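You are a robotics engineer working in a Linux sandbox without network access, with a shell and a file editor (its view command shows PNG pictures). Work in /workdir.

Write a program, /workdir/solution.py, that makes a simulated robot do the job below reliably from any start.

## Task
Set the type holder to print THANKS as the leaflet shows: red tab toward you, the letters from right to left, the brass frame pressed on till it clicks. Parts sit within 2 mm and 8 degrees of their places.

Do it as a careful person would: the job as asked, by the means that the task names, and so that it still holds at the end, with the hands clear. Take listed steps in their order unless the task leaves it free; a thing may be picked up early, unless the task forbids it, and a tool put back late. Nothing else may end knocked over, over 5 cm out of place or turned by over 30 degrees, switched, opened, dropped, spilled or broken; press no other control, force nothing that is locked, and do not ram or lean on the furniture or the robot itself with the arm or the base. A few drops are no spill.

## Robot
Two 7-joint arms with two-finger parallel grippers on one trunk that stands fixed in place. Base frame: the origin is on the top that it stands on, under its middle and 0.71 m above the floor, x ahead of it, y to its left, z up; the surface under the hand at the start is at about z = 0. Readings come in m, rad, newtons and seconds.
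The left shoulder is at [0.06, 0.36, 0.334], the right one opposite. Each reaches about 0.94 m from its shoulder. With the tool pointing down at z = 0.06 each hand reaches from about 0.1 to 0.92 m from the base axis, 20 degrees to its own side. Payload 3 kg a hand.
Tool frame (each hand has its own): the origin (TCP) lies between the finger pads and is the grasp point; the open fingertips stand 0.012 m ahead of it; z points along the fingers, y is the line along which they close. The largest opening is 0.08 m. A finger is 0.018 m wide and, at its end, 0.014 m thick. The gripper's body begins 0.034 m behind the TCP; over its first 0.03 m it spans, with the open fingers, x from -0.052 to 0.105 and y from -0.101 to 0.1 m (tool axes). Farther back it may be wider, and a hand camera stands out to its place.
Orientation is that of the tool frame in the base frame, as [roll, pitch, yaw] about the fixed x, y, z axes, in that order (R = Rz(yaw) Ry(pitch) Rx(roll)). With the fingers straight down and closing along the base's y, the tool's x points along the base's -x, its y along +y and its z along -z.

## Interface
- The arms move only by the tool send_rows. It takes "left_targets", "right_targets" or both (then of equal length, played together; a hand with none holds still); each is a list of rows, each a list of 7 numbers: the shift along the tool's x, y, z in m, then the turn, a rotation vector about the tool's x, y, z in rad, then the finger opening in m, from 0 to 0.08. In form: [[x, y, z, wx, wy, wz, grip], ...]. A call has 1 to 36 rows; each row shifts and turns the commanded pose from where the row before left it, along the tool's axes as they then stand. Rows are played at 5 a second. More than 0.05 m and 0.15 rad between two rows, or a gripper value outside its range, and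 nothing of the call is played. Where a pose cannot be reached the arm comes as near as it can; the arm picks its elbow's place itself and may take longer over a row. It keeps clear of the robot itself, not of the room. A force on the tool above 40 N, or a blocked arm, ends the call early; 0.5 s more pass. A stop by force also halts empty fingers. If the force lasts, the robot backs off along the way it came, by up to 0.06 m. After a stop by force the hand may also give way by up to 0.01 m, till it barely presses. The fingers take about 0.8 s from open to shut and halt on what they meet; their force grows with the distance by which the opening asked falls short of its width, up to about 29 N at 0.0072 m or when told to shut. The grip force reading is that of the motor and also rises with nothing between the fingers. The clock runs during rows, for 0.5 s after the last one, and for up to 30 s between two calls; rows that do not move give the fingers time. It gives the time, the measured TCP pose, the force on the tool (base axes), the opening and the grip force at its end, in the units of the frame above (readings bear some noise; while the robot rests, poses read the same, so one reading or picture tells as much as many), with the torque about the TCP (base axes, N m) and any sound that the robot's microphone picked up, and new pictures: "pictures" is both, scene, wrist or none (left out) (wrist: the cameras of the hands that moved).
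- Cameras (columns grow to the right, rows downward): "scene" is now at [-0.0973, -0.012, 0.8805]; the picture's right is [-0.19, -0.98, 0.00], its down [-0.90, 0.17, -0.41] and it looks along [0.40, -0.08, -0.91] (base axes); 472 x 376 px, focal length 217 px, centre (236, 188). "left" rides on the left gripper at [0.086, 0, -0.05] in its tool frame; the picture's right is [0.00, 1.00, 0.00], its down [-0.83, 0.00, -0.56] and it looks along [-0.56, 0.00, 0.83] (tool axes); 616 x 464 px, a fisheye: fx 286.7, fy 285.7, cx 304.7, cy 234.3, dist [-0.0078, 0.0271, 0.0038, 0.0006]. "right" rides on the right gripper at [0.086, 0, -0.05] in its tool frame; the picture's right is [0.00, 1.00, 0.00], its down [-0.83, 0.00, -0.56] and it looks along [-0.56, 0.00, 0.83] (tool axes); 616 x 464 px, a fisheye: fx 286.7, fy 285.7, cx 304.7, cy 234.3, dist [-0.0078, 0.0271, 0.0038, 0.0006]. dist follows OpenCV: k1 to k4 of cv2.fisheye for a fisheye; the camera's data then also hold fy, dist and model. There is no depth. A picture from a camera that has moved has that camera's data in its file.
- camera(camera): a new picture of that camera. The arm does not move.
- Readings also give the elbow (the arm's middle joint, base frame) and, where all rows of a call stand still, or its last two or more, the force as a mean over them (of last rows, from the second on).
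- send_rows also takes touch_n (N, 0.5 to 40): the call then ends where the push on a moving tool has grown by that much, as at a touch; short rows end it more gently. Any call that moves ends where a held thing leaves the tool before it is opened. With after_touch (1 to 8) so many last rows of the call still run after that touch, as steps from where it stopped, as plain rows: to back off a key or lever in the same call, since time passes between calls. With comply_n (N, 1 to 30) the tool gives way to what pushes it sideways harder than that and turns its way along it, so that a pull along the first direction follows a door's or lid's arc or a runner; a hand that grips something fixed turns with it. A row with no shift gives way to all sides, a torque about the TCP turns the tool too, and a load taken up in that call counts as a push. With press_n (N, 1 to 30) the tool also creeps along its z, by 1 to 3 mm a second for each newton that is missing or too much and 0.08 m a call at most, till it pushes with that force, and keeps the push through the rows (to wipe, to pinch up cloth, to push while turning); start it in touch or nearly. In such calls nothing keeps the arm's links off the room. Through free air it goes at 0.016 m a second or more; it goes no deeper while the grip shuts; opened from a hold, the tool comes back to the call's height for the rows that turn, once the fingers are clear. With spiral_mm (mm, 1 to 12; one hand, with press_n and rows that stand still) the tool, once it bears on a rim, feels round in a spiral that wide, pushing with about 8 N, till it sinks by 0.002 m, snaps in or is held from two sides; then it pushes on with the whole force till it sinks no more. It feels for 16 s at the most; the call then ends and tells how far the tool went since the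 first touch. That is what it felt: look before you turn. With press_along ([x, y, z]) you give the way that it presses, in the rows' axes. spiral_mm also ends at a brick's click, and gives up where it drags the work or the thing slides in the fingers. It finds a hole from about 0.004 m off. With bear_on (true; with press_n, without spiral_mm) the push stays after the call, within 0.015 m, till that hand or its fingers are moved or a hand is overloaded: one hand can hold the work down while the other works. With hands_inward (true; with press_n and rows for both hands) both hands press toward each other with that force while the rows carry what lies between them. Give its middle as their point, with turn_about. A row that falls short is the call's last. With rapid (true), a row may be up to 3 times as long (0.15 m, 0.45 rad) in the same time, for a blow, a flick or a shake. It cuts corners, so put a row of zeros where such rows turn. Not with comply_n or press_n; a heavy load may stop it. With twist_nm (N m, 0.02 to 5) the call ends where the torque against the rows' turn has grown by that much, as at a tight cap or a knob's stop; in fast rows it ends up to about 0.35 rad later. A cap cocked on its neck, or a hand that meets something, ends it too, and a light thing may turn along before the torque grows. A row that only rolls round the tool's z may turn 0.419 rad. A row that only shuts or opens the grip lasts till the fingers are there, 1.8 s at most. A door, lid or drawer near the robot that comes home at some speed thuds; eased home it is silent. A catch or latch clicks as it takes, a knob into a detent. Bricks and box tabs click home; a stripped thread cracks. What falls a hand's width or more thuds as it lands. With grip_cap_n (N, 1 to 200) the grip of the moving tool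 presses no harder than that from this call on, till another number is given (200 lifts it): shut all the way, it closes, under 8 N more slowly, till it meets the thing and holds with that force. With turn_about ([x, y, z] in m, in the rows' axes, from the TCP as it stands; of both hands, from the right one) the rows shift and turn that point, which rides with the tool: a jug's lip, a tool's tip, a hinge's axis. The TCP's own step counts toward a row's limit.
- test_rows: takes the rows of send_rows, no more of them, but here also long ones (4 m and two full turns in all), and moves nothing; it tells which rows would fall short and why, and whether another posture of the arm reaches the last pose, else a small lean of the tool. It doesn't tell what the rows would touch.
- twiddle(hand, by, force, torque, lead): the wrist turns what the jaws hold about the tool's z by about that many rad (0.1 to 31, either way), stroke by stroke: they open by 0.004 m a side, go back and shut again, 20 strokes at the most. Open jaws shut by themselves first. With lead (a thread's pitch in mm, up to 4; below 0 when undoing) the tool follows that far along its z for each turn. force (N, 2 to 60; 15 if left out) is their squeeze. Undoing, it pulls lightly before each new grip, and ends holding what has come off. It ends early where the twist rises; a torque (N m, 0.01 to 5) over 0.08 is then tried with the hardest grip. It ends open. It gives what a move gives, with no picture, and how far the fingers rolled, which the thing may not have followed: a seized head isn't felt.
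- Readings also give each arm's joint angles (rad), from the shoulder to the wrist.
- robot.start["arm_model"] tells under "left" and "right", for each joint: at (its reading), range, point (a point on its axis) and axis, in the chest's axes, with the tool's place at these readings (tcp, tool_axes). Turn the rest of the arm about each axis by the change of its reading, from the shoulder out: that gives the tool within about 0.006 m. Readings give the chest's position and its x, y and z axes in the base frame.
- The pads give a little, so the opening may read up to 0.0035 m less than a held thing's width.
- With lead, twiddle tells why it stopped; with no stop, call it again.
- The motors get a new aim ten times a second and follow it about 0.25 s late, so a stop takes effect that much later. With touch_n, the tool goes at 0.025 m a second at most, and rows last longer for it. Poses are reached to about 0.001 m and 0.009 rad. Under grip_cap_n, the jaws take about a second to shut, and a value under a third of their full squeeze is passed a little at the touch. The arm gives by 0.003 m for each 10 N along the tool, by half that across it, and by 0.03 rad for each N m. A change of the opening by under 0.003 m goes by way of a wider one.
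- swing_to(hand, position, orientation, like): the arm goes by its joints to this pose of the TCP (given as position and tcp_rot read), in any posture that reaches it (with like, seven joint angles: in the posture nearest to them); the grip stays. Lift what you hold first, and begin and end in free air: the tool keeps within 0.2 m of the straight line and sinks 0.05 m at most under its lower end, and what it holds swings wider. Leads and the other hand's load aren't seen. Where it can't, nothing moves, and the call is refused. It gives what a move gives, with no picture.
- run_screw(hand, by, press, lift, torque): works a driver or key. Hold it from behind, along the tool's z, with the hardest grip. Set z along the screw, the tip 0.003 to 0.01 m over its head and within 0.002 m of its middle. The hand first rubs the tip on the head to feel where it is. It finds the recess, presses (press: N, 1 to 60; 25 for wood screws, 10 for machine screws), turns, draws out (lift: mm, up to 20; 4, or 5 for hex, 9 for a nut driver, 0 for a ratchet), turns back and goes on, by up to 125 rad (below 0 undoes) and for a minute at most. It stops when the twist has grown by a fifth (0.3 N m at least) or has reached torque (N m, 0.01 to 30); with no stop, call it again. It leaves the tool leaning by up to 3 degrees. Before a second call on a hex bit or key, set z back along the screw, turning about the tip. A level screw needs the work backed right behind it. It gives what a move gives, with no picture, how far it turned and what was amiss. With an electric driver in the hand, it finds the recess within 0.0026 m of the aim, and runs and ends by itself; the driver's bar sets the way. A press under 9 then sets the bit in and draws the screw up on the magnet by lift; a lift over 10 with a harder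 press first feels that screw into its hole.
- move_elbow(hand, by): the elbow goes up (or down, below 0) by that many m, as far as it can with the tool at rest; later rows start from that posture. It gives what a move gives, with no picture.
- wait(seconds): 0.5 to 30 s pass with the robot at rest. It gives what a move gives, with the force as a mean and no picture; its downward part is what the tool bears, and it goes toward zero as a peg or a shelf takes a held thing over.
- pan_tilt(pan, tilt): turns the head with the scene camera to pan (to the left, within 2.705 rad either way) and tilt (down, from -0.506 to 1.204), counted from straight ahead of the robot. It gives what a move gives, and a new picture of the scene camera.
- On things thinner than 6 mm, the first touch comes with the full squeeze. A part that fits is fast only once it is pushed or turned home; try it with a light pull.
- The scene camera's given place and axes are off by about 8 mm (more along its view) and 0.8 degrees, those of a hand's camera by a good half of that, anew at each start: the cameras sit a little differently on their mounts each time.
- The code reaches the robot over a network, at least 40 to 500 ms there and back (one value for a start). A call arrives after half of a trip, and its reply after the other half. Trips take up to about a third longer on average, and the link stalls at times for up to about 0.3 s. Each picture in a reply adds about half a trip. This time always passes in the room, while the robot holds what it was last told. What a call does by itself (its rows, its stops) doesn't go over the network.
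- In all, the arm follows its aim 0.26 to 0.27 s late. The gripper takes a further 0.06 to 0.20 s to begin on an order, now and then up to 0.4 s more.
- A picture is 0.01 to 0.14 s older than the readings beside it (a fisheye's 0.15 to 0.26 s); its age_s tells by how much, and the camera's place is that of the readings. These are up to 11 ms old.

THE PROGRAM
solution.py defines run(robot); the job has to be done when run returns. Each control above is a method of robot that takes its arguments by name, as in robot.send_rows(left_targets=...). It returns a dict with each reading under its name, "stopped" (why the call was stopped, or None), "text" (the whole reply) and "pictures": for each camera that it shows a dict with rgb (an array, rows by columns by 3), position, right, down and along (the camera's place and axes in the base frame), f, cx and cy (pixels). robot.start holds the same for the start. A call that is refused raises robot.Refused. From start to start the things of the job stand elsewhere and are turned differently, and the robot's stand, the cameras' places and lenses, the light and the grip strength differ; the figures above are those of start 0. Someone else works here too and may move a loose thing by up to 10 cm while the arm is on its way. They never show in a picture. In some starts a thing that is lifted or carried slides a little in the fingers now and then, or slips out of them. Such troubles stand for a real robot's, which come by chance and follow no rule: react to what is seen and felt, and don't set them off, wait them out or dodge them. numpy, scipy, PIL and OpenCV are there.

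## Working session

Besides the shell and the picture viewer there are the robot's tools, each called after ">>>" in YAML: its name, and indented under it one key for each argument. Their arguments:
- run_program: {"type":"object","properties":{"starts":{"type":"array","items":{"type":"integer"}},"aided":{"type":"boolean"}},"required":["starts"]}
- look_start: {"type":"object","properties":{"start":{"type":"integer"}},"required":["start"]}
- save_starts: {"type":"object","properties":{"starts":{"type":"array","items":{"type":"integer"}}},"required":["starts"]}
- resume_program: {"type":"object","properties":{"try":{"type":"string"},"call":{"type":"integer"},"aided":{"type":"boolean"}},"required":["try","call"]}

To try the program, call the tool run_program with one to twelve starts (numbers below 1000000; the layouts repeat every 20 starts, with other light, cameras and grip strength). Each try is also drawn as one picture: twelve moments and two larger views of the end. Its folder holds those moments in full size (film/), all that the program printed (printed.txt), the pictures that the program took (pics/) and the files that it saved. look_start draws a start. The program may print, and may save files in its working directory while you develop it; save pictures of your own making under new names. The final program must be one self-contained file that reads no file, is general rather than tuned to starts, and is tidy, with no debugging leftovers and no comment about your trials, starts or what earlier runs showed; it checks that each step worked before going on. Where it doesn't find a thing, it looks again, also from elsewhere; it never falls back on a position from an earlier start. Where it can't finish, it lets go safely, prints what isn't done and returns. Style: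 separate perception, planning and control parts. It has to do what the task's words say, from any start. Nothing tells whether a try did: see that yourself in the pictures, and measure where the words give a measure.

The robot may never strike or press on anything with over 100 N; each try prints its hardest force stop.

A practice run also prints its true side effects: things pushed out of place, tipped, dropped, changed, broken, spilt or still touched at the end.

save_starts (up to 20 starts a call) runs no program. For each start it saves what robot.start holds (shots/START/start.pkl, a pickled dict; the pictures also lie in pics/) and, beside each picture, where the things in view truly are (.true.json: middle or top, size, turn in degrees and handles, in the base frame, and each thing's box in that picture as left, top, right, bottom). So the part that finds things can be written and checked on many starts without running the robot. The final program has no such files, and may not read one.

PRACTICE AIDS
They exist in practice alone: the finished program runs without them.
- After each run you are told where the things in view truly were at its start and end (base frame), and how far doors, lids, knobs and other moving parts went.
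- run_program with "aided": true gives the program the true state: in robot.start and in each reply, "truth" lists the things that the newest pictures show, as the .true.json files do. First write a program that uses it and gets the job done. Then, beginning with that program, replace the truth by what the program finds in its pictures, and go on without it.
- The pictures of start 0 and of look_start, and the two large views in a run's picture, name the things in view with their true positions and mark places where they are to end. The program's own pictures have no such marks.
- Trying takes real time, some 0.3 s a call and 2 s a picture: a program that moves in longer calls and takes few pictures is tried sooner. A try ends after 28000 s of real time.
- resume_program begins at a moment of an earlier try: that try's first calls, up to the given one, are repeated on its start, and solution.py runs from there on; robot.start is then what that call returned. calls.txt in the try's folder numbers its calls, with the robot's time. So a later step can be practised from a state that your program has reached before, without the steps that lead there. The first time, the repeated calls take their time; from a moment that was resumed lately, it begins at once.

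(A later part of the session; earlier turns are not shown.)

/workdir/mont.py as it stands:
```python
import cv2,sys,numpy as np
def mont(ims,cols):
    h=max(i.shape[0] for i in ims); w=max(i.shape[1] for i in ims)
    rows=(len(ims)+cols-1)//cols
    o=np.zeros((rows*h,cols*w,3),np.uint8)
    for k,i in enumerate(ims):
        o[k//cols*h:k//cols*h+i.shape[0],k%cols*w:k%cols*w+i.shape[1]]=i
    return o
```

View /workdir/v/m0.png

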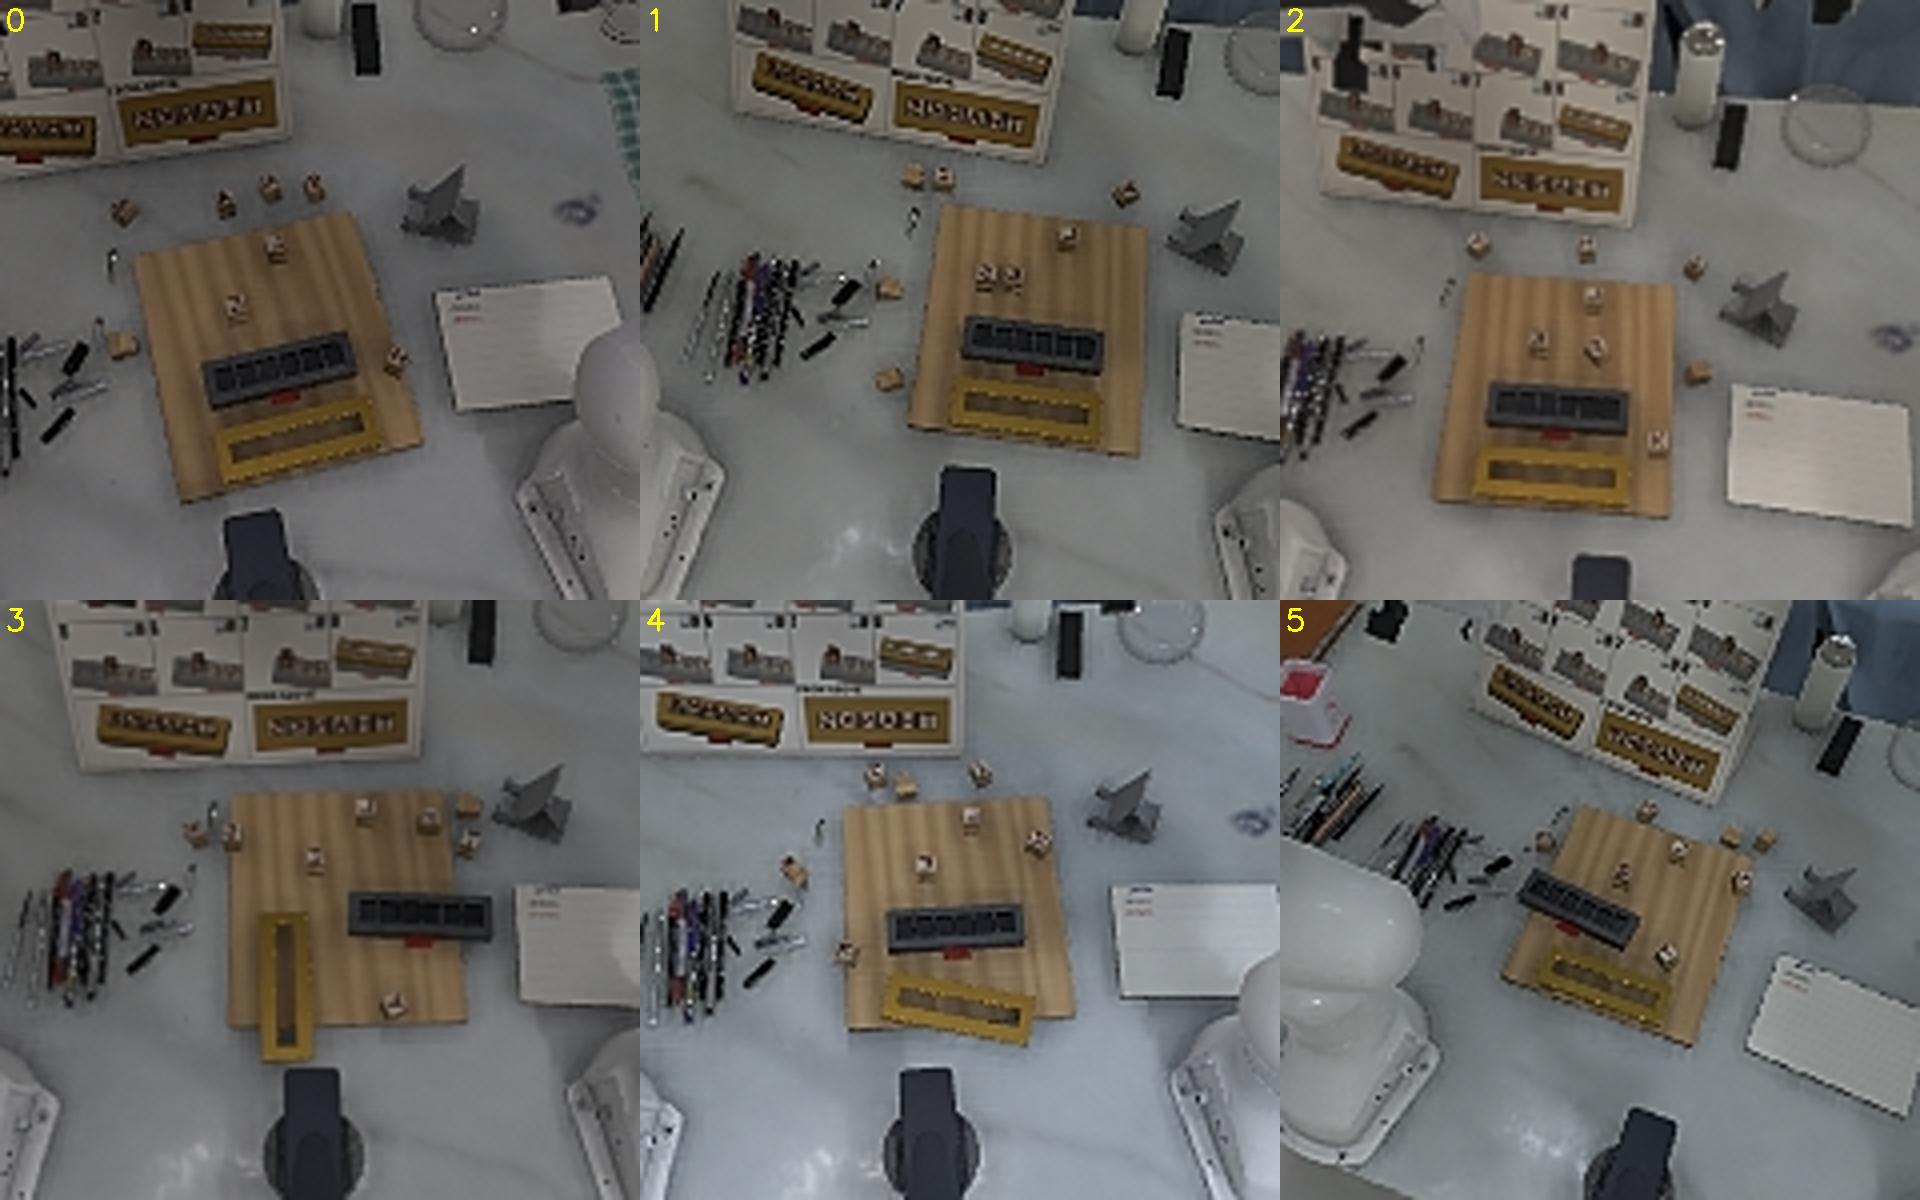

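View /workdir/v/m1.png

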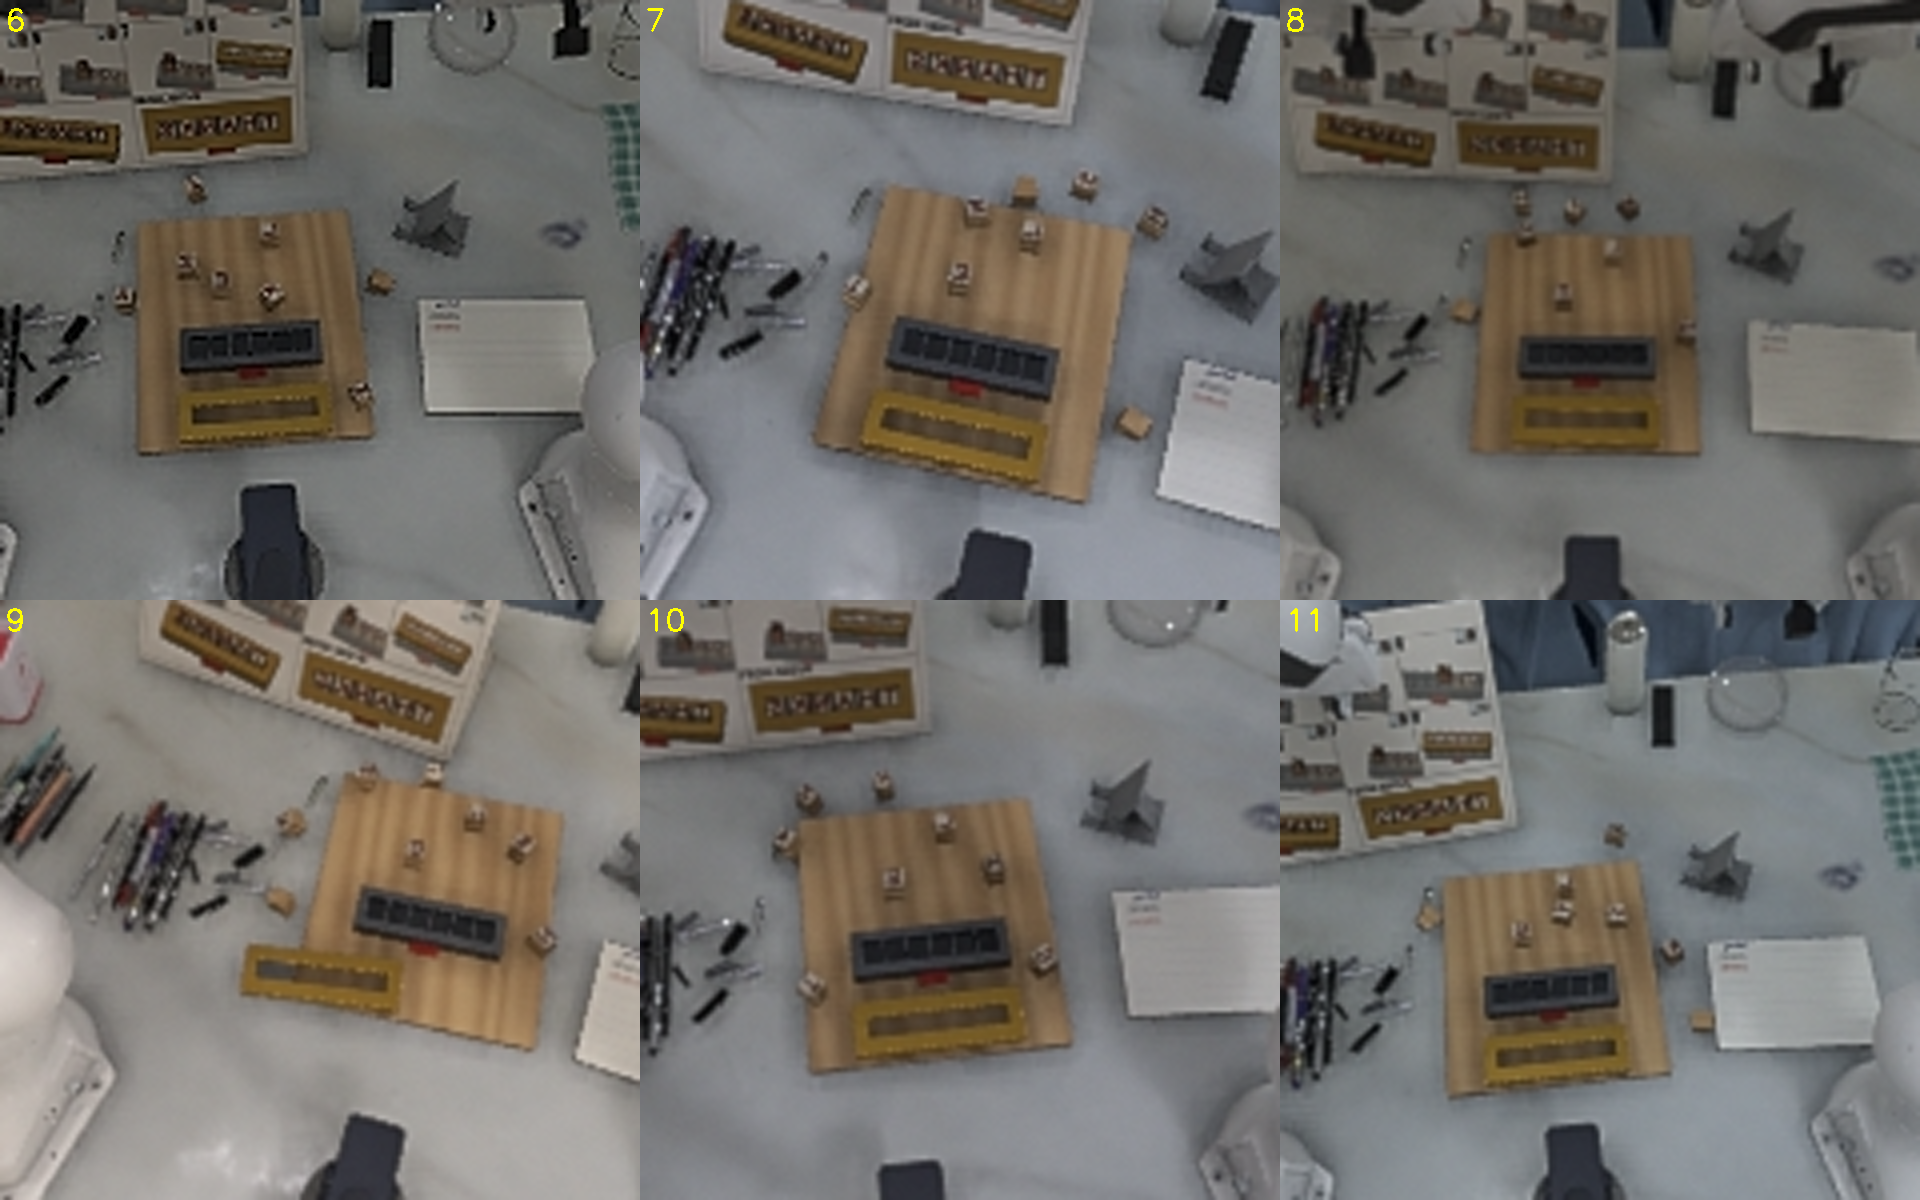

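View /workdir/v/m2.png

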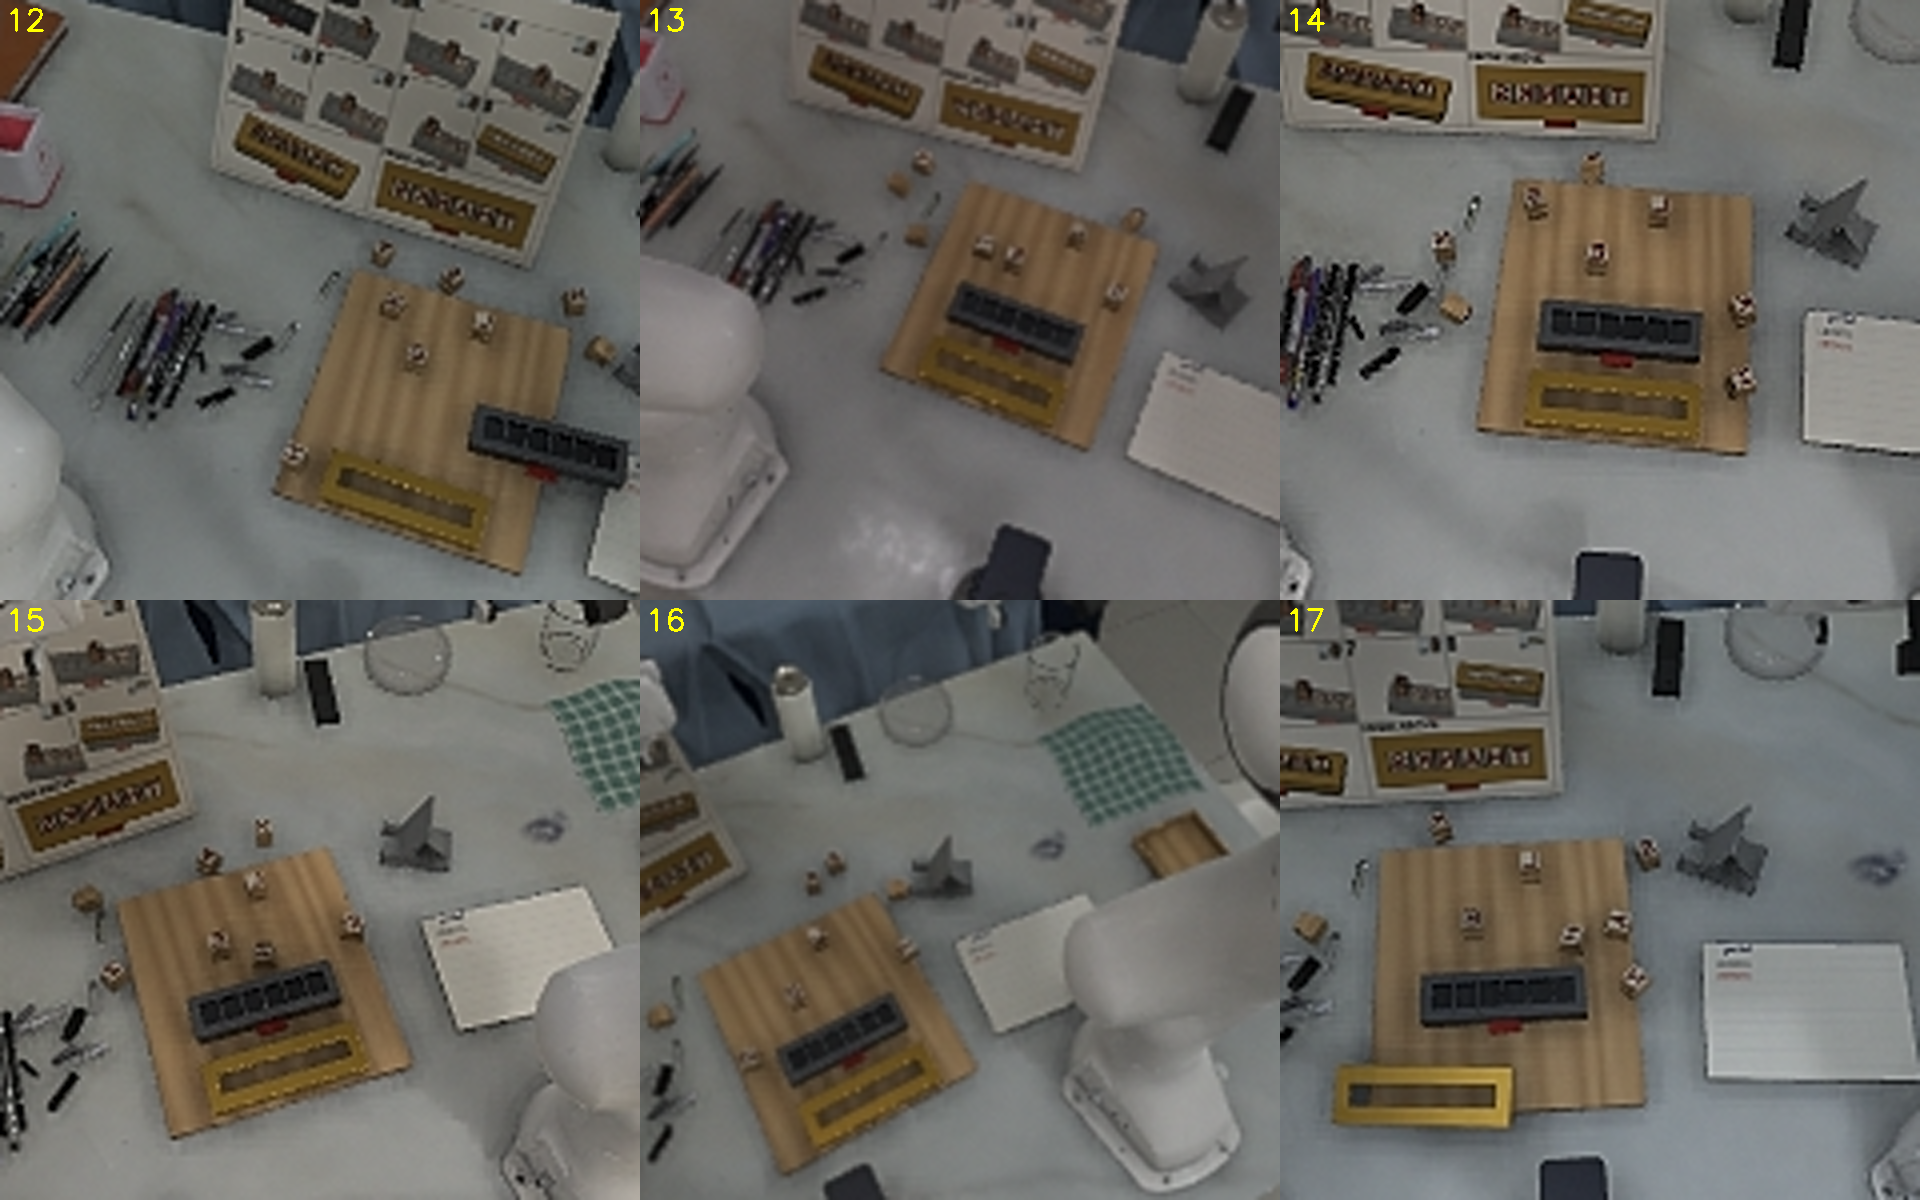

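```bash
cd /workdir; mkdir -p dev; cat > dev/base.py <<'E'
import pickle, time
import numpy as np
import cv2
from scipy.spatial.transform import Rotation as Rot

def rz(a): return Rot.from_rotvec([0,0,a]).as_matrix()
def ry(a): return Rot.from_rotvec([0,a,0]).as_matrix()
def rx(a): return Rot.from_rotvec([a,0,0]).as_matrix()
DOWN = np.diag([-1.,1.,-1.])
def down(yaw=0., pitch=0., roll=0.):
    """pitch>0: fingers swing toward tool +x (camera side), camera looks straight down at 34 deg"""
    return rz(np.radians(yaw)) @ DOWN @ ry(np.radians(pitch)) @ rx(np.radians(roll))

class Dev:
    def __init__(s, robot):
        s.r = robot; s.last = robot.start; s.grip = {h: (0.08 if robot.start[h+'_finger_gap']>0.075 else 0.0) for h in ('left','right')}; s.log=[]
    def pose(s, h):
        return np.array(s.last[h+'_position']), Rot.from_euler('xyz', s.last[h+'_tcp_rot']).as_matrix()
    def rows(s, h, p, R, step=0.04, turn=0.14, grip=None):
        p0, R0 = s.pose(h)
        if grip is not None: s.grip[h]=grip
        w = Rot.from_matrix(R0.T @ R).as_rotvec()
        n = int(max(1, np.ceil(np.linalg.norm(p-p0)/step), np.ceil(np.linalg.norm(w)/turn)))
        rows=[]
        for i in range(n):
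            Ri = R0 @ Rot.from_rotvec(w*i/n).as_matrix()
            rows.append([*map(float,Ri.T @ (p-p0)/n), *map(float,w/n), s.grip[h]])
        return rows
    def go(s, h, p, R=None, step=0.04, turn=0.14, grip=None, hold=0, **kw):
        if R is None: R = s.pose(h)[1]
        p=np.array(p,float)
        rows = s.rows(h,p,R,step,turn,grip) + [[0,0,0,0,0,0,s.grip[h]]]*hold
        while rows:
            s.last = s.r.send_rows(**{h+'_targets': rows[:36]}, **kw); rows=rows[36:]
            if s.last['stopped']: break
        q,Q = s.pose(h)
        print(f"t={s.last['time_s']} go {h} {np.round(p,4)} err {np.round((q-p)*1000,1)} rot {np.round(np.degrees(Rot.from_matrix(Q@R.T).as_rotvec()),2)} F {s.last[h+'_contact_force']} gap {s.last[h+'_finger_gap']} q {s.last[h+'_joint angles']} stop {s.last['stopped']}")
        return s.last
    def pic(s, cam, tag=''):
        s.last = s.r.camera(camera=cam)
        s.log.append((tag,cam,s.last)); return s.last['pictures'][cam]
    def save(s, name='log.pkl'):
        pickle.dump([(t,c,dict(d)) for t,c,d in s.log], open(name,'wb'))
    def truth(s, name):
        for t in s.r.start['truth']['things'] if isinstance(s.r.start['truth'],dict) else s.r.start['truth']:
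            if t['name']==name: return t
E
cat > dev/e1.py <<'E'
def run(robot):
    import os
    print(os.getcwd(), os.listdir('.'))
    d = Dev(robot)
    print(type(robot.start['truth']), str(robot.start['truth'])[:600])
    d.go('left',[0.45,0.35,0.35],down())
    d.go('right',[0.33,-0.05,0.30],down(0,0)); d.pic('right')
    print(d.last['text'])
    d.go('right',[0.30,-0.05,0.30],down(0,34),hold=2); d.pic('right')
    d.go('right',[0.25,-0.05,0.15],down(0,34),hold=2); d.pic('right')
    d.go('right',[0.27,-0.05,0.09],down(0,15),hold=2); d.pic('right')
    d.go('right',[0.27,-0.05,0.06],down(0,0),hold=2); d.pic('right')
    d.go('right',[0.32,-0.02,0.06],down(0,0),hold=2); d.pic('right')
    d.go('right',[0.32,-0.02,0.06],down(60,0),hold=2); d.pic('right')
    d.go('right',[0.30,0.09,0.06],down(90,0),hold=2); d.pic('right')
    d.go('right',[0.30,0.10,0.04],down(0,0),hold=2); d.pic('right')
    d.go('right',[0.30,0.10,0.15],down(0,0),hold=2)
    d.go('right',[0.17,-0.05,0.08],down(90,0),hold=2); d.pic('right')
    d.go('right',[0.35,-0.1,0.25],down(0,0),hold=2)
    d.go('left',[0.35,0.15,0.25],down(-90,-40),hold=2); d.pic('left')
    d.go('right',[0.35,-0.1,0.25],down(90,0),hold=2); d.pic('left')
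    d.save()
E
cat dev/base.py dev/e1.py > solution.py
```

```text
(no output)
```

>>> run_program:
  starts: [0]
  aided: true

```text
start 0: the program crashed; ended at 6 s after 3 calls; force stops 0; side effects: none; picture: runs/003_start0/film.png
truly, at the start (base frame, m): type holder middle [0.23, -0.052, 0.023], turned -86.0 degrees; letter t block middle [0.467, 0.093, 0.014], turned 44.0 degrees; letter h block middle [0.222, -0.178, 0.026], turned -130.0 degrees; letter a block middle [0.457, -0.025, 0.014], turned -88.0 degrees; letter n block middle [0.468, -0.08, 0.014], turned -73.0 degrees; letter k block middle [0.298, 0.109, 0.01], turned 99.0 degrees; letter s block middle [0.46, -0.132, 0.014], turned 100.0 degrees; brass frame middle [0.159, -0.057, 0.02], turned -86.0 degrees; stamp leaflet middle [0.637, 0.089, 0.133], turned -90.0 degrees; flask lid middle [0.717, -0.188, 0.147], turned -90.0 degrees; phone stand middle [0.402, -0.273, 0.037], turned -114.0 degrees; olive gel pen cap middle [0.4, 0.114, 0.004], turned 81.0 degrees; vacuum flask middle [0.717, -0.188, 0.073], turned -90.0 degrees; letter l block middle [0.38, -0.072, 0.026], turned -86.0 degrees; letter e block middle [0.313, -0.017, 0.026], turned -86.0 degrees; frosted gel pen cap middle [0.319, 0.137, 0.004], turned -102.0 degrees
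truly, at the end (base frame, m): type holder middle [0.23, -0.052, 0.023], turned -86.0 degrees; letter t block middle [0.467, 0.093, 0.014], turned 44.0 degrees; letter h block middle [0.222, -0.178, 0.026], turned -130.0 degrees; letter a block middle [0.457, -0.025, 0.014], turned -88.0 degrees; letter n block middle [0.468, -0.08, 0.014], turned -73.0 degrees; letter k block middle [0.298, 0.109, 0.01], turned 99.0 degrees; letter s block middle [0.46, -0.132, 0.014], turned 100.0 degrees; brass frame middle [0.159, -0.057, 0.02], turned -86.0 degrees; letter e block middle [0.313, -0.017, 0.026], turned -86.0 degrees; letter l block middle [0.38, -0.072, 0.026], turned -86.0 degrees; stamp work board middle [0.27, -0.05, 0.006], turned -86.0 degrees; olive gel pen cap middle [0.4, 0.114, 0.004], turned 81.0 degrees; frosted gel pen cap middle [0.319, 0.137, 0.004], turned -102.0 degrees; pen holder middle [0.427, 0.526, 0.051], turned -83.0 degrees; thick marker cap middle [0.292, 0.163, 0.007], turned -125.0 degrees; phone stand middle [0.402, -0.273, 0.037], turned -114.0 degrees
/workdir/runs/003_start0 ['.link', 'solution.py', 'printed.txt', 'pics']
<class 'list'> [{'name': 'type holder', 'centre': [0.23, -0.052, 0.023], 'size': [0.16, 0.058, 0.022], 'yaw': -86.0, 'tilt': 0, 'foot_top_z': [0.012, 0.034]}, {'name': 'letter t block', 'centre': [0.467, 0.093, 0.014], 'size': [0.02, 0.026, 0.028], 'yaw': 44.0, 'tilt': 0, 'foot_top_z': [0.0, 0.028]}, {'name': 'letter h block', 'centre': [0.222, -0.178, 0.026], 'size': [0.02, 0.026, 0.028], 'yaw': -130.0, 'tilt': 0, 'foot_top_z': [0.012, 0.04]}, {'name': 'letter a block', 'centre': [0.457, -0.025, 0.014], 'size': [0.02, 0.026, 0.028], 'yaw': -88.0, 'tilt': 0, 'foot_top_z': [0.0, 0.028]}, {'name': 'letter n bl
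t=3.2 go left [0.45 0.35 0.35] err [-0.2  0.9  0. ] rot [ 0.03 -0.   -0.03] F [0.6, -0.7, -0.1] gap 0.0799 q [0.201, -0.508, -0.162, 2.524, -0.087, 1.122, 0.098] stop None
t=5.5 go right [ 0.33 -0.05  0.3 ] err [ 1.3  1.7 -0.4] rot [-0.09  0.   -0.03] F [0.1, 0.5, 0.0] gap 0.0801 q [0.321, -0.421, 0.515, 2.541, 0.243, 0.988, 0.663] stop None
taken
Traceback (most recent call last):
  File "solution.py", line 55, in run
    d.go('right',[0.30,-0.05,0.30],down(0,34),hold=2); d.pic('right')
    ~~~~^^^^^^^^^^^^^^^^^^^^^^^^^^^^^^^^^^^^^^^^^^^^^
  File "solution.py", line 32, in go
    rows = s.rows(h,p,R,step,turn,grip) + [[0,0,0,0,0,0,s.grip[h]]]*hold
           ~~~~~~^^^^^^^^^^^^^^^^^^^^^^
  File "solution.py", line 20, in rows
    p0, R0 = s.pose(h)
             ~~~~~~^^^
  File "solution.py", line 18, in pose
    return np.array(s.last[h+'_position']), Rot.from_euler('xyz', s.last[h+'_tcp_rot']).as_matrix()
                    ~~~~~~^^^^^^^^^^^^^^^
KeyError: 'right_position'
```

```bash
cd /workdir; python3 - <<'E'
s=open('dev/base.py').read()
s=s.replace("""        s.last = s.r.camera(camera=cam)
        s.log.append((tag,cam,s.last)); return s.last['pictures'][cam]""","""        got = s.r.camera(camera=cam)
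        s.log.append((tag,cam,{**s.last, **got})); return got['pictures'][cam]""")
open('dev/base.py','w').write(s)
E
cat dev/base.py dev/e1.py | grep -v "import os\|os.getcwd\|print(type" > solution.py
```

```text
(no output)
```

>>> run_program:
  starts: [0]
  aided: true

```text
start 0: the program ran to its end; ended at 38 s after 27 calls; force stops 0; side effects: none; picture: runs/004_start0/film.png
truly, at the start (base frame, m): type holder middle [0.23, -0.052, 0.023], turned -86.0 degrees; letter t block middle [0.467, 0.093, 0.014], turned 44.0 degrees; letter h block middle [0.222, -0.178, 0.026], turned -130.0 degrees; letter a block middle [0.457, -0.025, 0.014], turned -88.0 degrees; letter n block middle [0.468, -0.08, 0.014], turned -73.0 degrees; letter k block middle [0.298, 0.109, 0.01], turned 99.0 degrees; letter s block middle [0.46, -0.132, 0.014], turned 100.0 degrees; brass frame middle [0.159, -0.057, 0.02], turned -86.0 degrees; stamp leaflet middle [0.637, 0.089, 0.133], turned -90.0 degrees; flask lid middle [0.717, -0.188, 0.147], turned -90.0 degrees; phone stand middle [0.402, -0.273, 0.037], turned -114.0 degrees; olive gel pen cap middle [0.4, 0.114, 0.004], turned 81.0 degrees; vacuum flask middle [0.717, -0.188, 0.073], turned -90.0 degrees; letter l block middle [0.38, -0.072, 0.026], turned -86.0 degrees; letter e block middle [0.313, -0.017, 0.026], turned -86.0 degrees; frosted gel pen cap middle [0.319, 0.137, 0.004], turned -102.0 degrees
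truly, at the end (base frame, m): type holder middle [0.23, -0.052, 0.023], turned -86.0 degrees; letter t block middle [0.467, 0.093, 0.014], turned 44.0 degrees; letter h block middle [0.222, -0.178, 0.026], turned -130.0 degrees; letter a block middle [0.457, -0.025, 0.014], turned -88.0 degrees; letter n block middle [0.468, -0.08, 0.014], turned -73.0 degrees; letter k block middle [0.298, 0.109, 0.01], turned 99.0 degrees; letter s block middle [0.46, -0.132, 0.014], turned 100.0 degrees; brass frame middle [0.159, -0.057, 0.02], turned -86.0 degrees; letter l block middle [0.38, -0.072, 0.026], turned -86.0 degrees; letter e block middle [0.313, -0.017, 0.026], turned -86.0 degrees; frosted gel pen cap middle [0.319, 0.137, 0.004], turned -102.0 degrees; thick marker cap middle [0.292, 0.163, 0.007], turned -125.0 degrees; peach gel pen cap middle [0.307, 0.194, 0.005], turned -170.0 degrees; olive gel pen cap middle [0.4, 0.114, 0.004], turned 81.0 degrees; plain twin-tip pen cap middle [0.322, 0.212, 0.004], turned -142.0 degrees; long black twin marker cap middle [0.312, 0.231, 0.004], turned -90.0 degrees
39, 0.988, 0.665]
right_elbow: [-0.0136, -0.3395, 0.6544]
right joints allow a turn about the tool's z of: [1.92, -4.538]
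chest position: [0.0001, 0.0, 0.3341]
chest axes: [[1.0, 0.0, 0.0], [0.0, 1.0, 0.0], [0.0, 0.0, 1.0]]
head pan, tilt: [-0.188, 1.15]
t=6.8 go right [ 0.3  -0.05  0.3 ] err [-1.2 -2.   0.2] rot [ 0.46 -0.02  0.01] F [0.2, -0.2, 0.3] gap 0.0801 q [0.326, -0.187, 0.38, 2.334, 0.436, 1.477, 0.529] stop None
t=8.7 go right [ 0.25 -0.05  0.15] err [-0.6  2.5  1.3] rot [-0.27 -0.08  0.09] F [-0.5, 0.5, 0.4] gap 0.0801 q [0.387, 0.024, 0.461, 2.56, 0.492, 1.037, 0.494] stop None
t=10.4 go right [ 0.27 -0.05  0.09] err [-0.1 -2.5  1.2] rot [ 0.09  0.18 -0.23] F [-0.3, -0.3, -0.5] gap 0.0801 q [0.442, 0.103, 0.476, 2.697, 0.325, 0.538, 0.628] stop None
t=11.9 go right [ 0.27 -0.05  0.06] err [ 1.2  0.4 -0.1] rot [-0.09  0.   -0.02] F [0.6, 0.1, -1.8] gap 0.0801 q [0.677, 0.19, 0.237, 2.777, -0.241, 0.188, 1.147] stop None
t=13.5 go right [ 0.32 -0.02  0.06] err [ 0.   2.7 -2. ] rot [-0.09  0.   -0.02] F [-0.4, 0.2, -0.5] gap 0.0801 q [0.651, 0.284, 0.222, 2.606, -0.239, 0.267, 1.094] stop None
t=16.2 go right [ 0.32 -0.02  0.06] err [-1.1 -2.6 -1.8] rot [ 0.09 -0.08  0.31] F [0.9, -0.1, -0.1] gap 0.0801 q [0.419, 0.3, 0.408, 2.609, -0.44, 0.279, 0.183] stop None
t=18.1 go right [0.3  0.09 0.06] err [0.6 0.8 2.2] rot [ 0.11  0.09 -0.18] F [-0.7, -0.5, -0.6] gap 0.0801 q [0.503, 0.473, 0.515, 2.321, -0.531, 0.457, -0.112] stop None
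t=21.6 go right [0.3  0.1  0.04] err [-0.9 -1.5 -2.3] rot [-0.02 -0.    0.03] F [0.3, 0.6, 0.7] gap 0.0801 q [0.883, 0.489, 0.176, 2.306, -0.23, 0.363, 1.253] stop None
t=23.4 go right [0.3  0.1  0.15] err [ 0.5 -2.7  0.2] rot [-0.02 -0.    0.09] F [-0.5, -0.1, -0.2] gap 0.0801 q [0.81, 0.208, 0.271, 2.34, -0.096, 0.604, 1.154] stop None
t=26.8 go right [ 0.17 -0.05  0.08] err [ 0.   1.3 -0.5] rot [-0.29  0.02  0.1 ] F [0.5, -0.8, -0.1] gap 0.0801 q [0.731, 0.024, 0.482, 2.929, -0.068, 0.195, -0.293] stop None
t=30.3 go right [ 0.35 -0.1   0.25] err [-1.5  0.   0.4] rot [ 0.49 -0.11  0.09] F [-0.2, 0.0, 0.5] gap 0.0801 q [0.347, -0.401, 0.396, 2.69, 0.211, 0.829, 0.571] stop None
t=33.9 go left [0.35 0.15 0.25] err [ 0.8 -0.8 -0.6] rot [-0.11 -0.07  0.13] F [-0.1, -0.1, 0.9] gap 0.0799 q [1.154, -0.766, -0.834, 3.005, 0.241, 0.415, -1.379] stop None
t=37.4 go right [ 0.35 -0.1   0.25] err [-0.2 -0.1 -0.2] rot [ 0.    0.09 -0.41] F [0.2, 0.4, 0.7] gap 0.0801 q [0.593, -0.368, 0.141, 2.686, 0.072, 0.822, -0.887] stop None
```

```bash
cd /workdir; ls runs/004_start0 runs/004_start0/pics; cat runs/004_start0/calls.txt | head -8; head -c 2500 runs/004_start0/printed.txt; python3 -c "
import pickle,cv2,numpy as np
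from mont import mont
L=pickle.load(open('runs/004_start0/log.pkl','rb'))
ims=[d['pictures'][c]['rgb'][::-1,::-1,::-1] for t,c,d in L]
cv2.imwrite('v/a.png',mont(ims[:6],3)); cv2.imwrite('v/b.png',mont(ims[6:],3))
print(L[0][2].keys())
"
```

```text
runs/004_start0:
calls.txt
film
film.png
log.pkl
pics
printed.txt
solution.py

runs/004_start0/pics:
000_left.json
000_left.png
000_right.json
000_right.png
000_scene.json
000_scene.png
003_right.json
003_right.png
006_right.json
006_right.png
008_right.json
008_right.png
010_right.json
010_right.png
013_right.json
013_right.png
015_right.json
015_right.png
017_right.json
017_right.png
020_right.json
020_right.png
022_right.json
022_right.png
026_right.json
026_right.png
030_left.json
030_left.png
033_left.json
033_left.png
1 2.4 s send_rows
2 4.6 s send_rows
3 4.7 s camera
4 6.8 s send_rows
5 6.8 s camera
6 8.7 s send_rows
7 8.8 s camera
8 10.4 s send_rows
t=2.4 go left [0.45 0.35 0.35] err [-1.3  1.1 -0.2] rot [-0.21 -0.11  0.02] F [0.1, -0.7, -0.6] gap 0.0799 q [0.201, -0.513, -0.162, 2.529, -0.086, 1.119, 0.096] stop None
t=4.6 go right [ 0.33 -0.05  0.3 ] err [ 1.9  1.5 -0.4] rot [-0.21  0.   -0.09] F [0.3, -0.2, -0.1] gap 0.0801 q [0.319, -0.421, 0.515, 2.539, 0.239, 0.988, 0.665] stop None
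time_s: 4.6
left_position: [0.4489, 0.351, 0.3498]
left_tcp_rot: [-3.142, 0.0, 3.141]
left_contact_force: [-0.5, 0.4, 0.7]
left_torque: [0.01, -0.04, -0.02]
left_finger_gap: 0.0799
left_finger_force: 0.0
left_joint angles: [0.201, -0.511, -0.161, 2.527, -0.087, 1.122, 0.098]
left_elbow: [-0.0188, 0.3916, 0.649]
right_position: [0.3319, -0.0485, 0.2996]
right_tcp_rot: [-3.138, 0.0, 3.14]
right_contact_force: [0.3, -0.2, -0.1]
right_torque: [0.01, 0.0, 0.01]
right_finger_gap: 0.0801
right_finger_force: 0.0
right_joint angles: [0.319, -0.421, 0.515, 2.539, 0.239, 0.988, 0.665]
right_elbow: [-0.0136, -0.3395, 0.6544]
right joints allow a turn about the tool's z of: [1.92, -4.538]
chest position: [0.0001, 0.0, 0.3341]
chest axes: [[1.0, 0.0, 0.0], [0.0, 1.0, 0.0], [0.0, 0.0, 1.0]]
head pan, tilt: [-0.188, 1.15]
t=6.8 go right [ 0.3  -0.05  0.3 ] err [-1.2 -2.   0.2] rot [ 0.46 -0.02  0.01] F [0.2, -0.2, 0.3] gap 0.0801 q [0.326, -0.187, 0.38, 2.334, 0.436, 1.477, 0.529] stop None
t=8.7 go right [ 0.25 -0.05  0.15] err [-0.6  2.5  1.3] rot [-0.27 -0.08  0.09] F [-0.5, 0.5, 0.4] gap 0.0801 q [0.387, 0.024, 0.461, 2.56, 0.492, 1.037, 0.494] stop None
t=10.4 go right [ 0.27 -0.05  0.09] err [-0.1 -2.5  1.2] rot [ 0.09  0.18 -0.23] F [-0.3, -0.3, -0.5] gap 0.0801 q [0.442, 0.103, 0.476, 2.697, 0.325, 0.538, 0.628] stop None
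t=11.9 go right [ 0.27 -0.05  0.06] err [ 1.2  0.4 -0.1] rot [-0.09  0.   -0.02] F [0.6, 0.1, -1.8] gap 0.0801 q [0.677, 0.19, 0.237, 2.777, -0.241, 0.188, 1.147] stop None
t=13.5 go right [ 0.32 -0.02  0.06] err [ 0.   2.7 -2. ] rot [-0.09  0.   -0.02] F [-0.4, 0.2, -0.5] gap 0.0801 q [0.651, 0.284, 0.222, 2.606, -0.239, 0.267, 1.094] stop None
t=16.2 go right [ 0.32 -0.02  0.06] err [-1.1 -2.6 -1.8] rot [ 0.09 -0.08  0.31] F [0.9, -0.1, -0.1] gap 0.0801 q [0.419, 0.3, 0.408, 2.609, -0.44, 0.279, 0.183] stop None
t=18.1 go right [0.3  0.09 0.06] err [0.6 0.8 2.2] rot [ 0.11  0.09 -0.18] F [-0.7, -0.5, -0.6] gap 0.0801 q [0.503, 0.473, 0.515, 2.321, -0.531, 0.457, -0.112] stop None
t=21.6 go right [0.3  0.1  0.04] err [-0.9 -1.5 -2.3] rot [-0.02 -0.    0.03] F [0.3, 0.6, 0.7] gap 0.0801 q [0.883, 0.489, 0.1dict_keys(['stopped', 'text', 'time_s', 'left_position', 'left_tcp_rot', 'left_contact_force', 'left_torque', 'left_finger_gap', 'left_finger_force', 'left_joint angles', 'left_elbow', 'right_position', 'right_tcp_rot', 'right_contact_force', 'right_torque', 'right_finger_gap', 'right_finger_force', 'right_joint angles', 'right_elbow', "right joints allow a turn about the tool's z of", 'chest position', 'chest axes', 'head pan, tilt', 'truth', 'pictures', 'taken'])
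```

View /workdir/v/a.png

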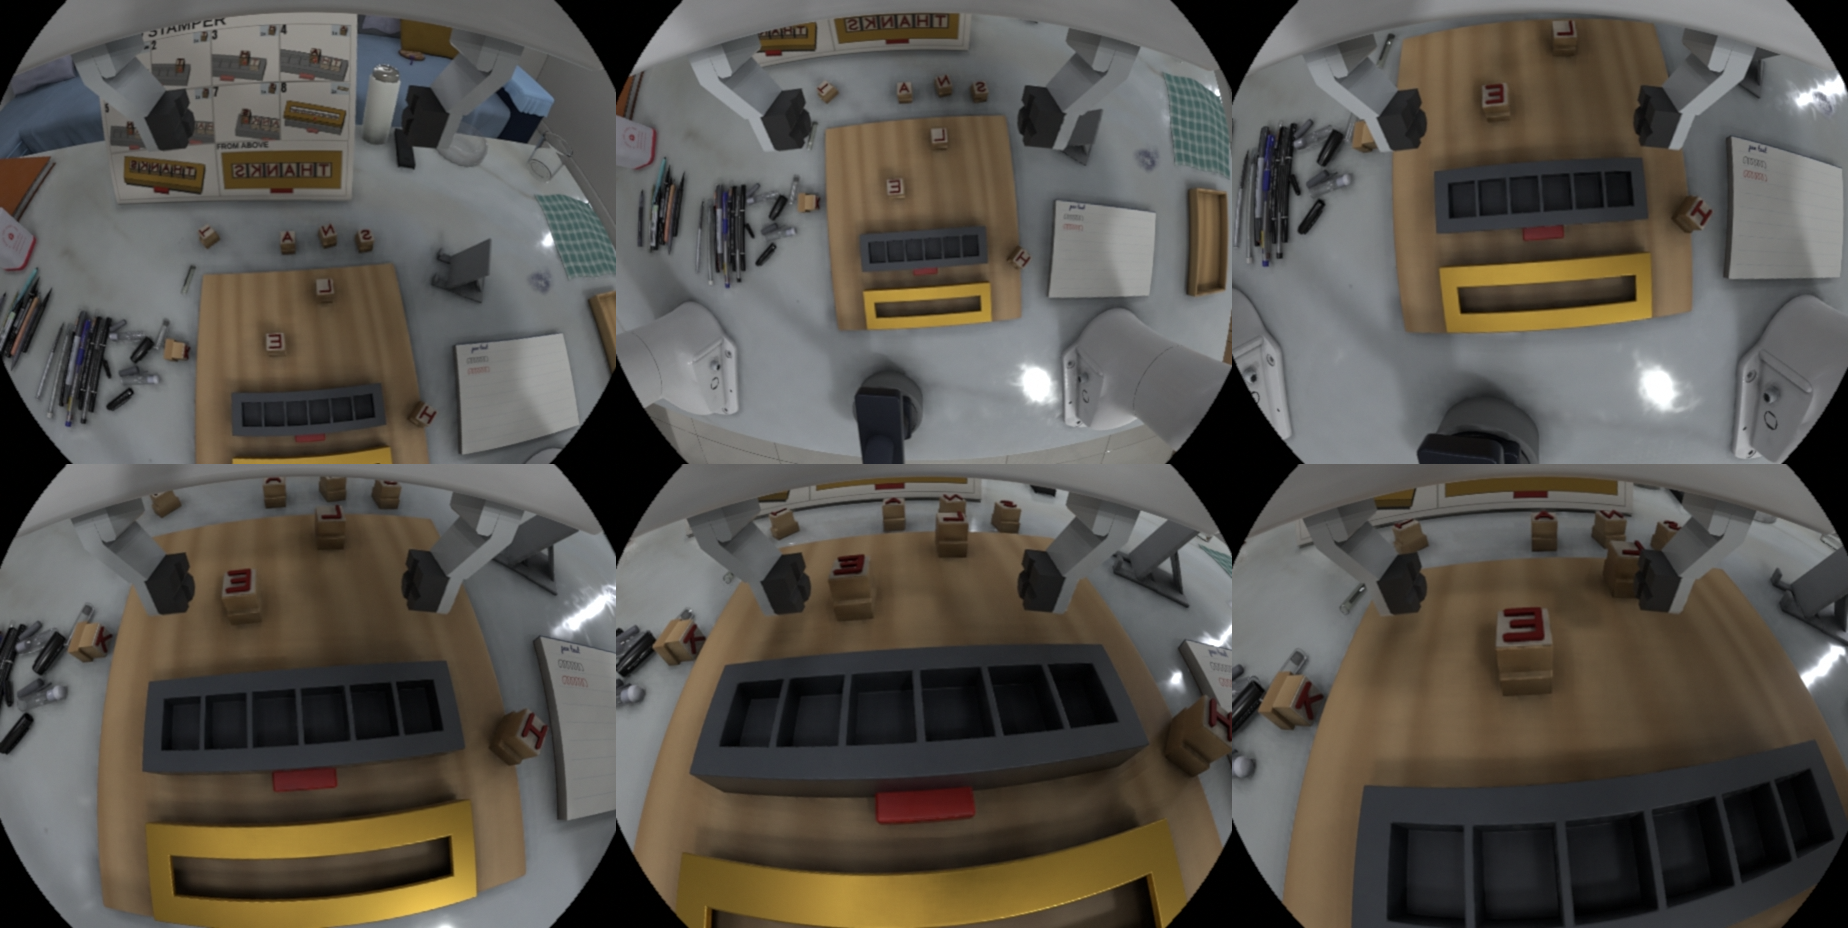

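View /workdir/v/b.png

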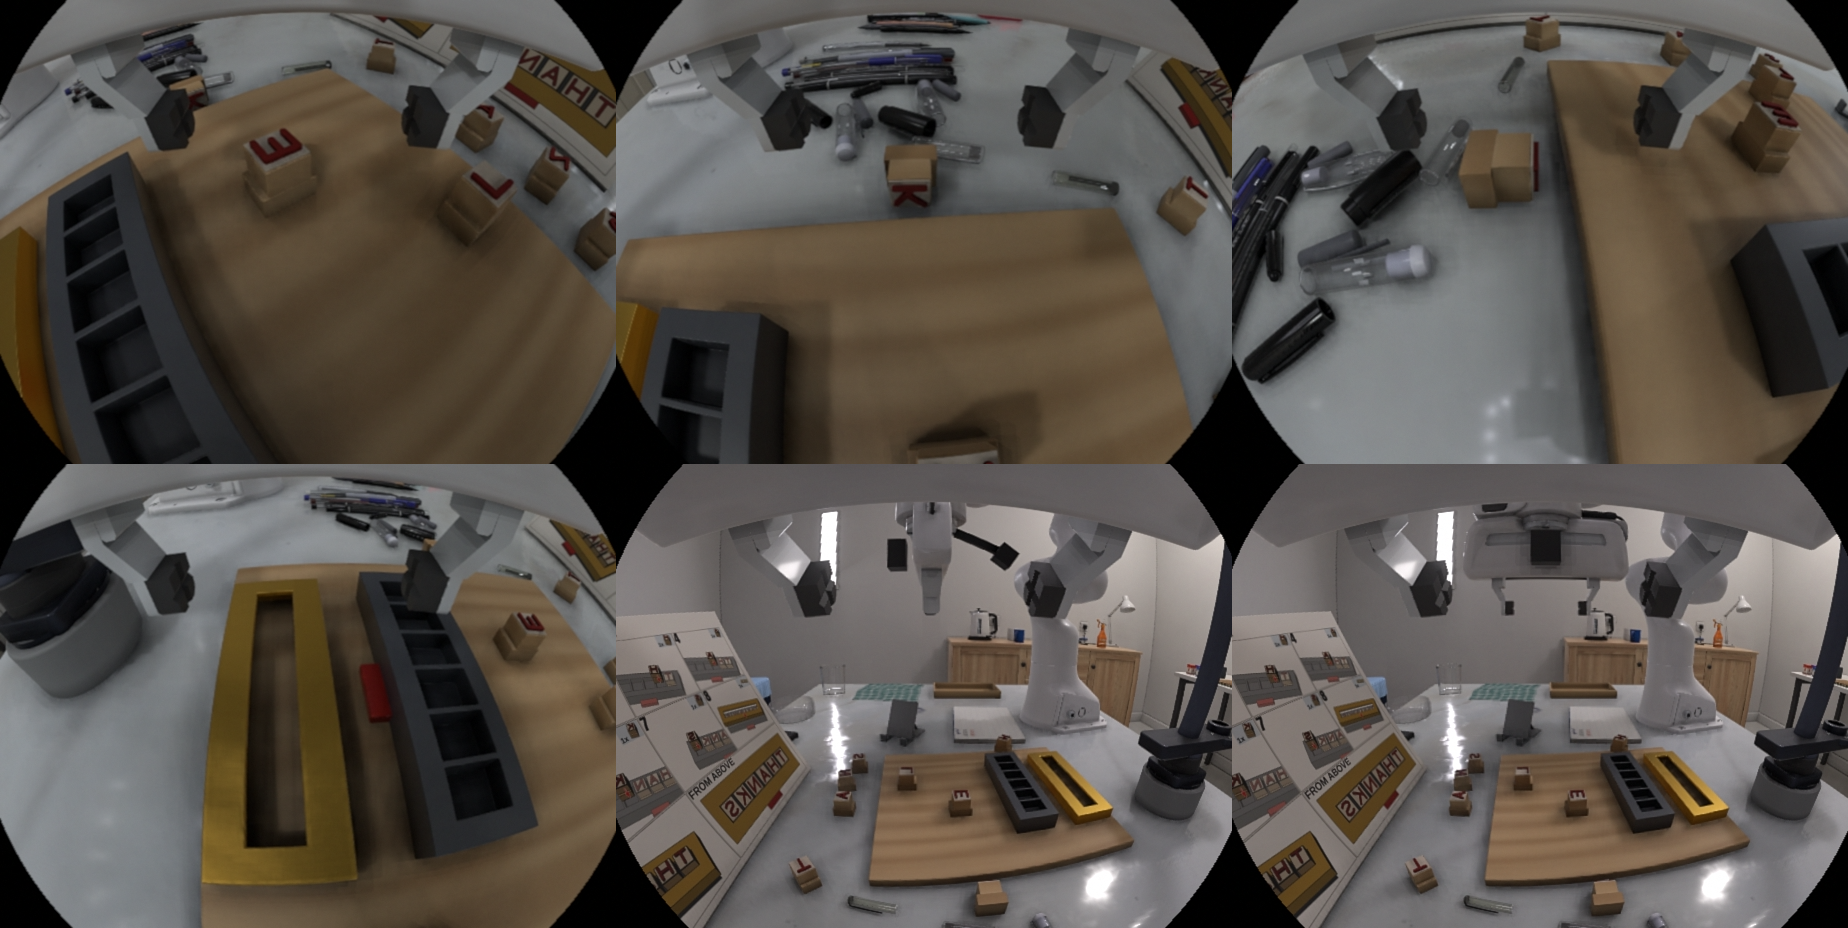

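```bash
cd /workdir; python3 -c "
import pickle,cv2,numpy as np
from mont import mont
L=pickle.load(open('runs/004_start0/log.pkl','rb'))
ims=[d['pictures'][c]['rgb'][::-1,::-1,::-1] for t,c,d in L]
def z(i,x,y,r=60,k=5): return cv2.resize(ims[i][y-r:y+r,x-r:x+r],None,fx=k,fy=k,interpolation=cv2.INTER_CUBIC)
g=lambda a:(255*(a/255.)**0.75).astype(np.uint8)
cv2.imwrite('v/a.png',g(mont([z(5,292,185),z(6,280,170),z(7,294,175),z(8,268,168),z(10,340,100,100,3),z(11,315,100,100,3)],3)))
print(L[0][2]['taken'])
"
```

```text
(no output)
```

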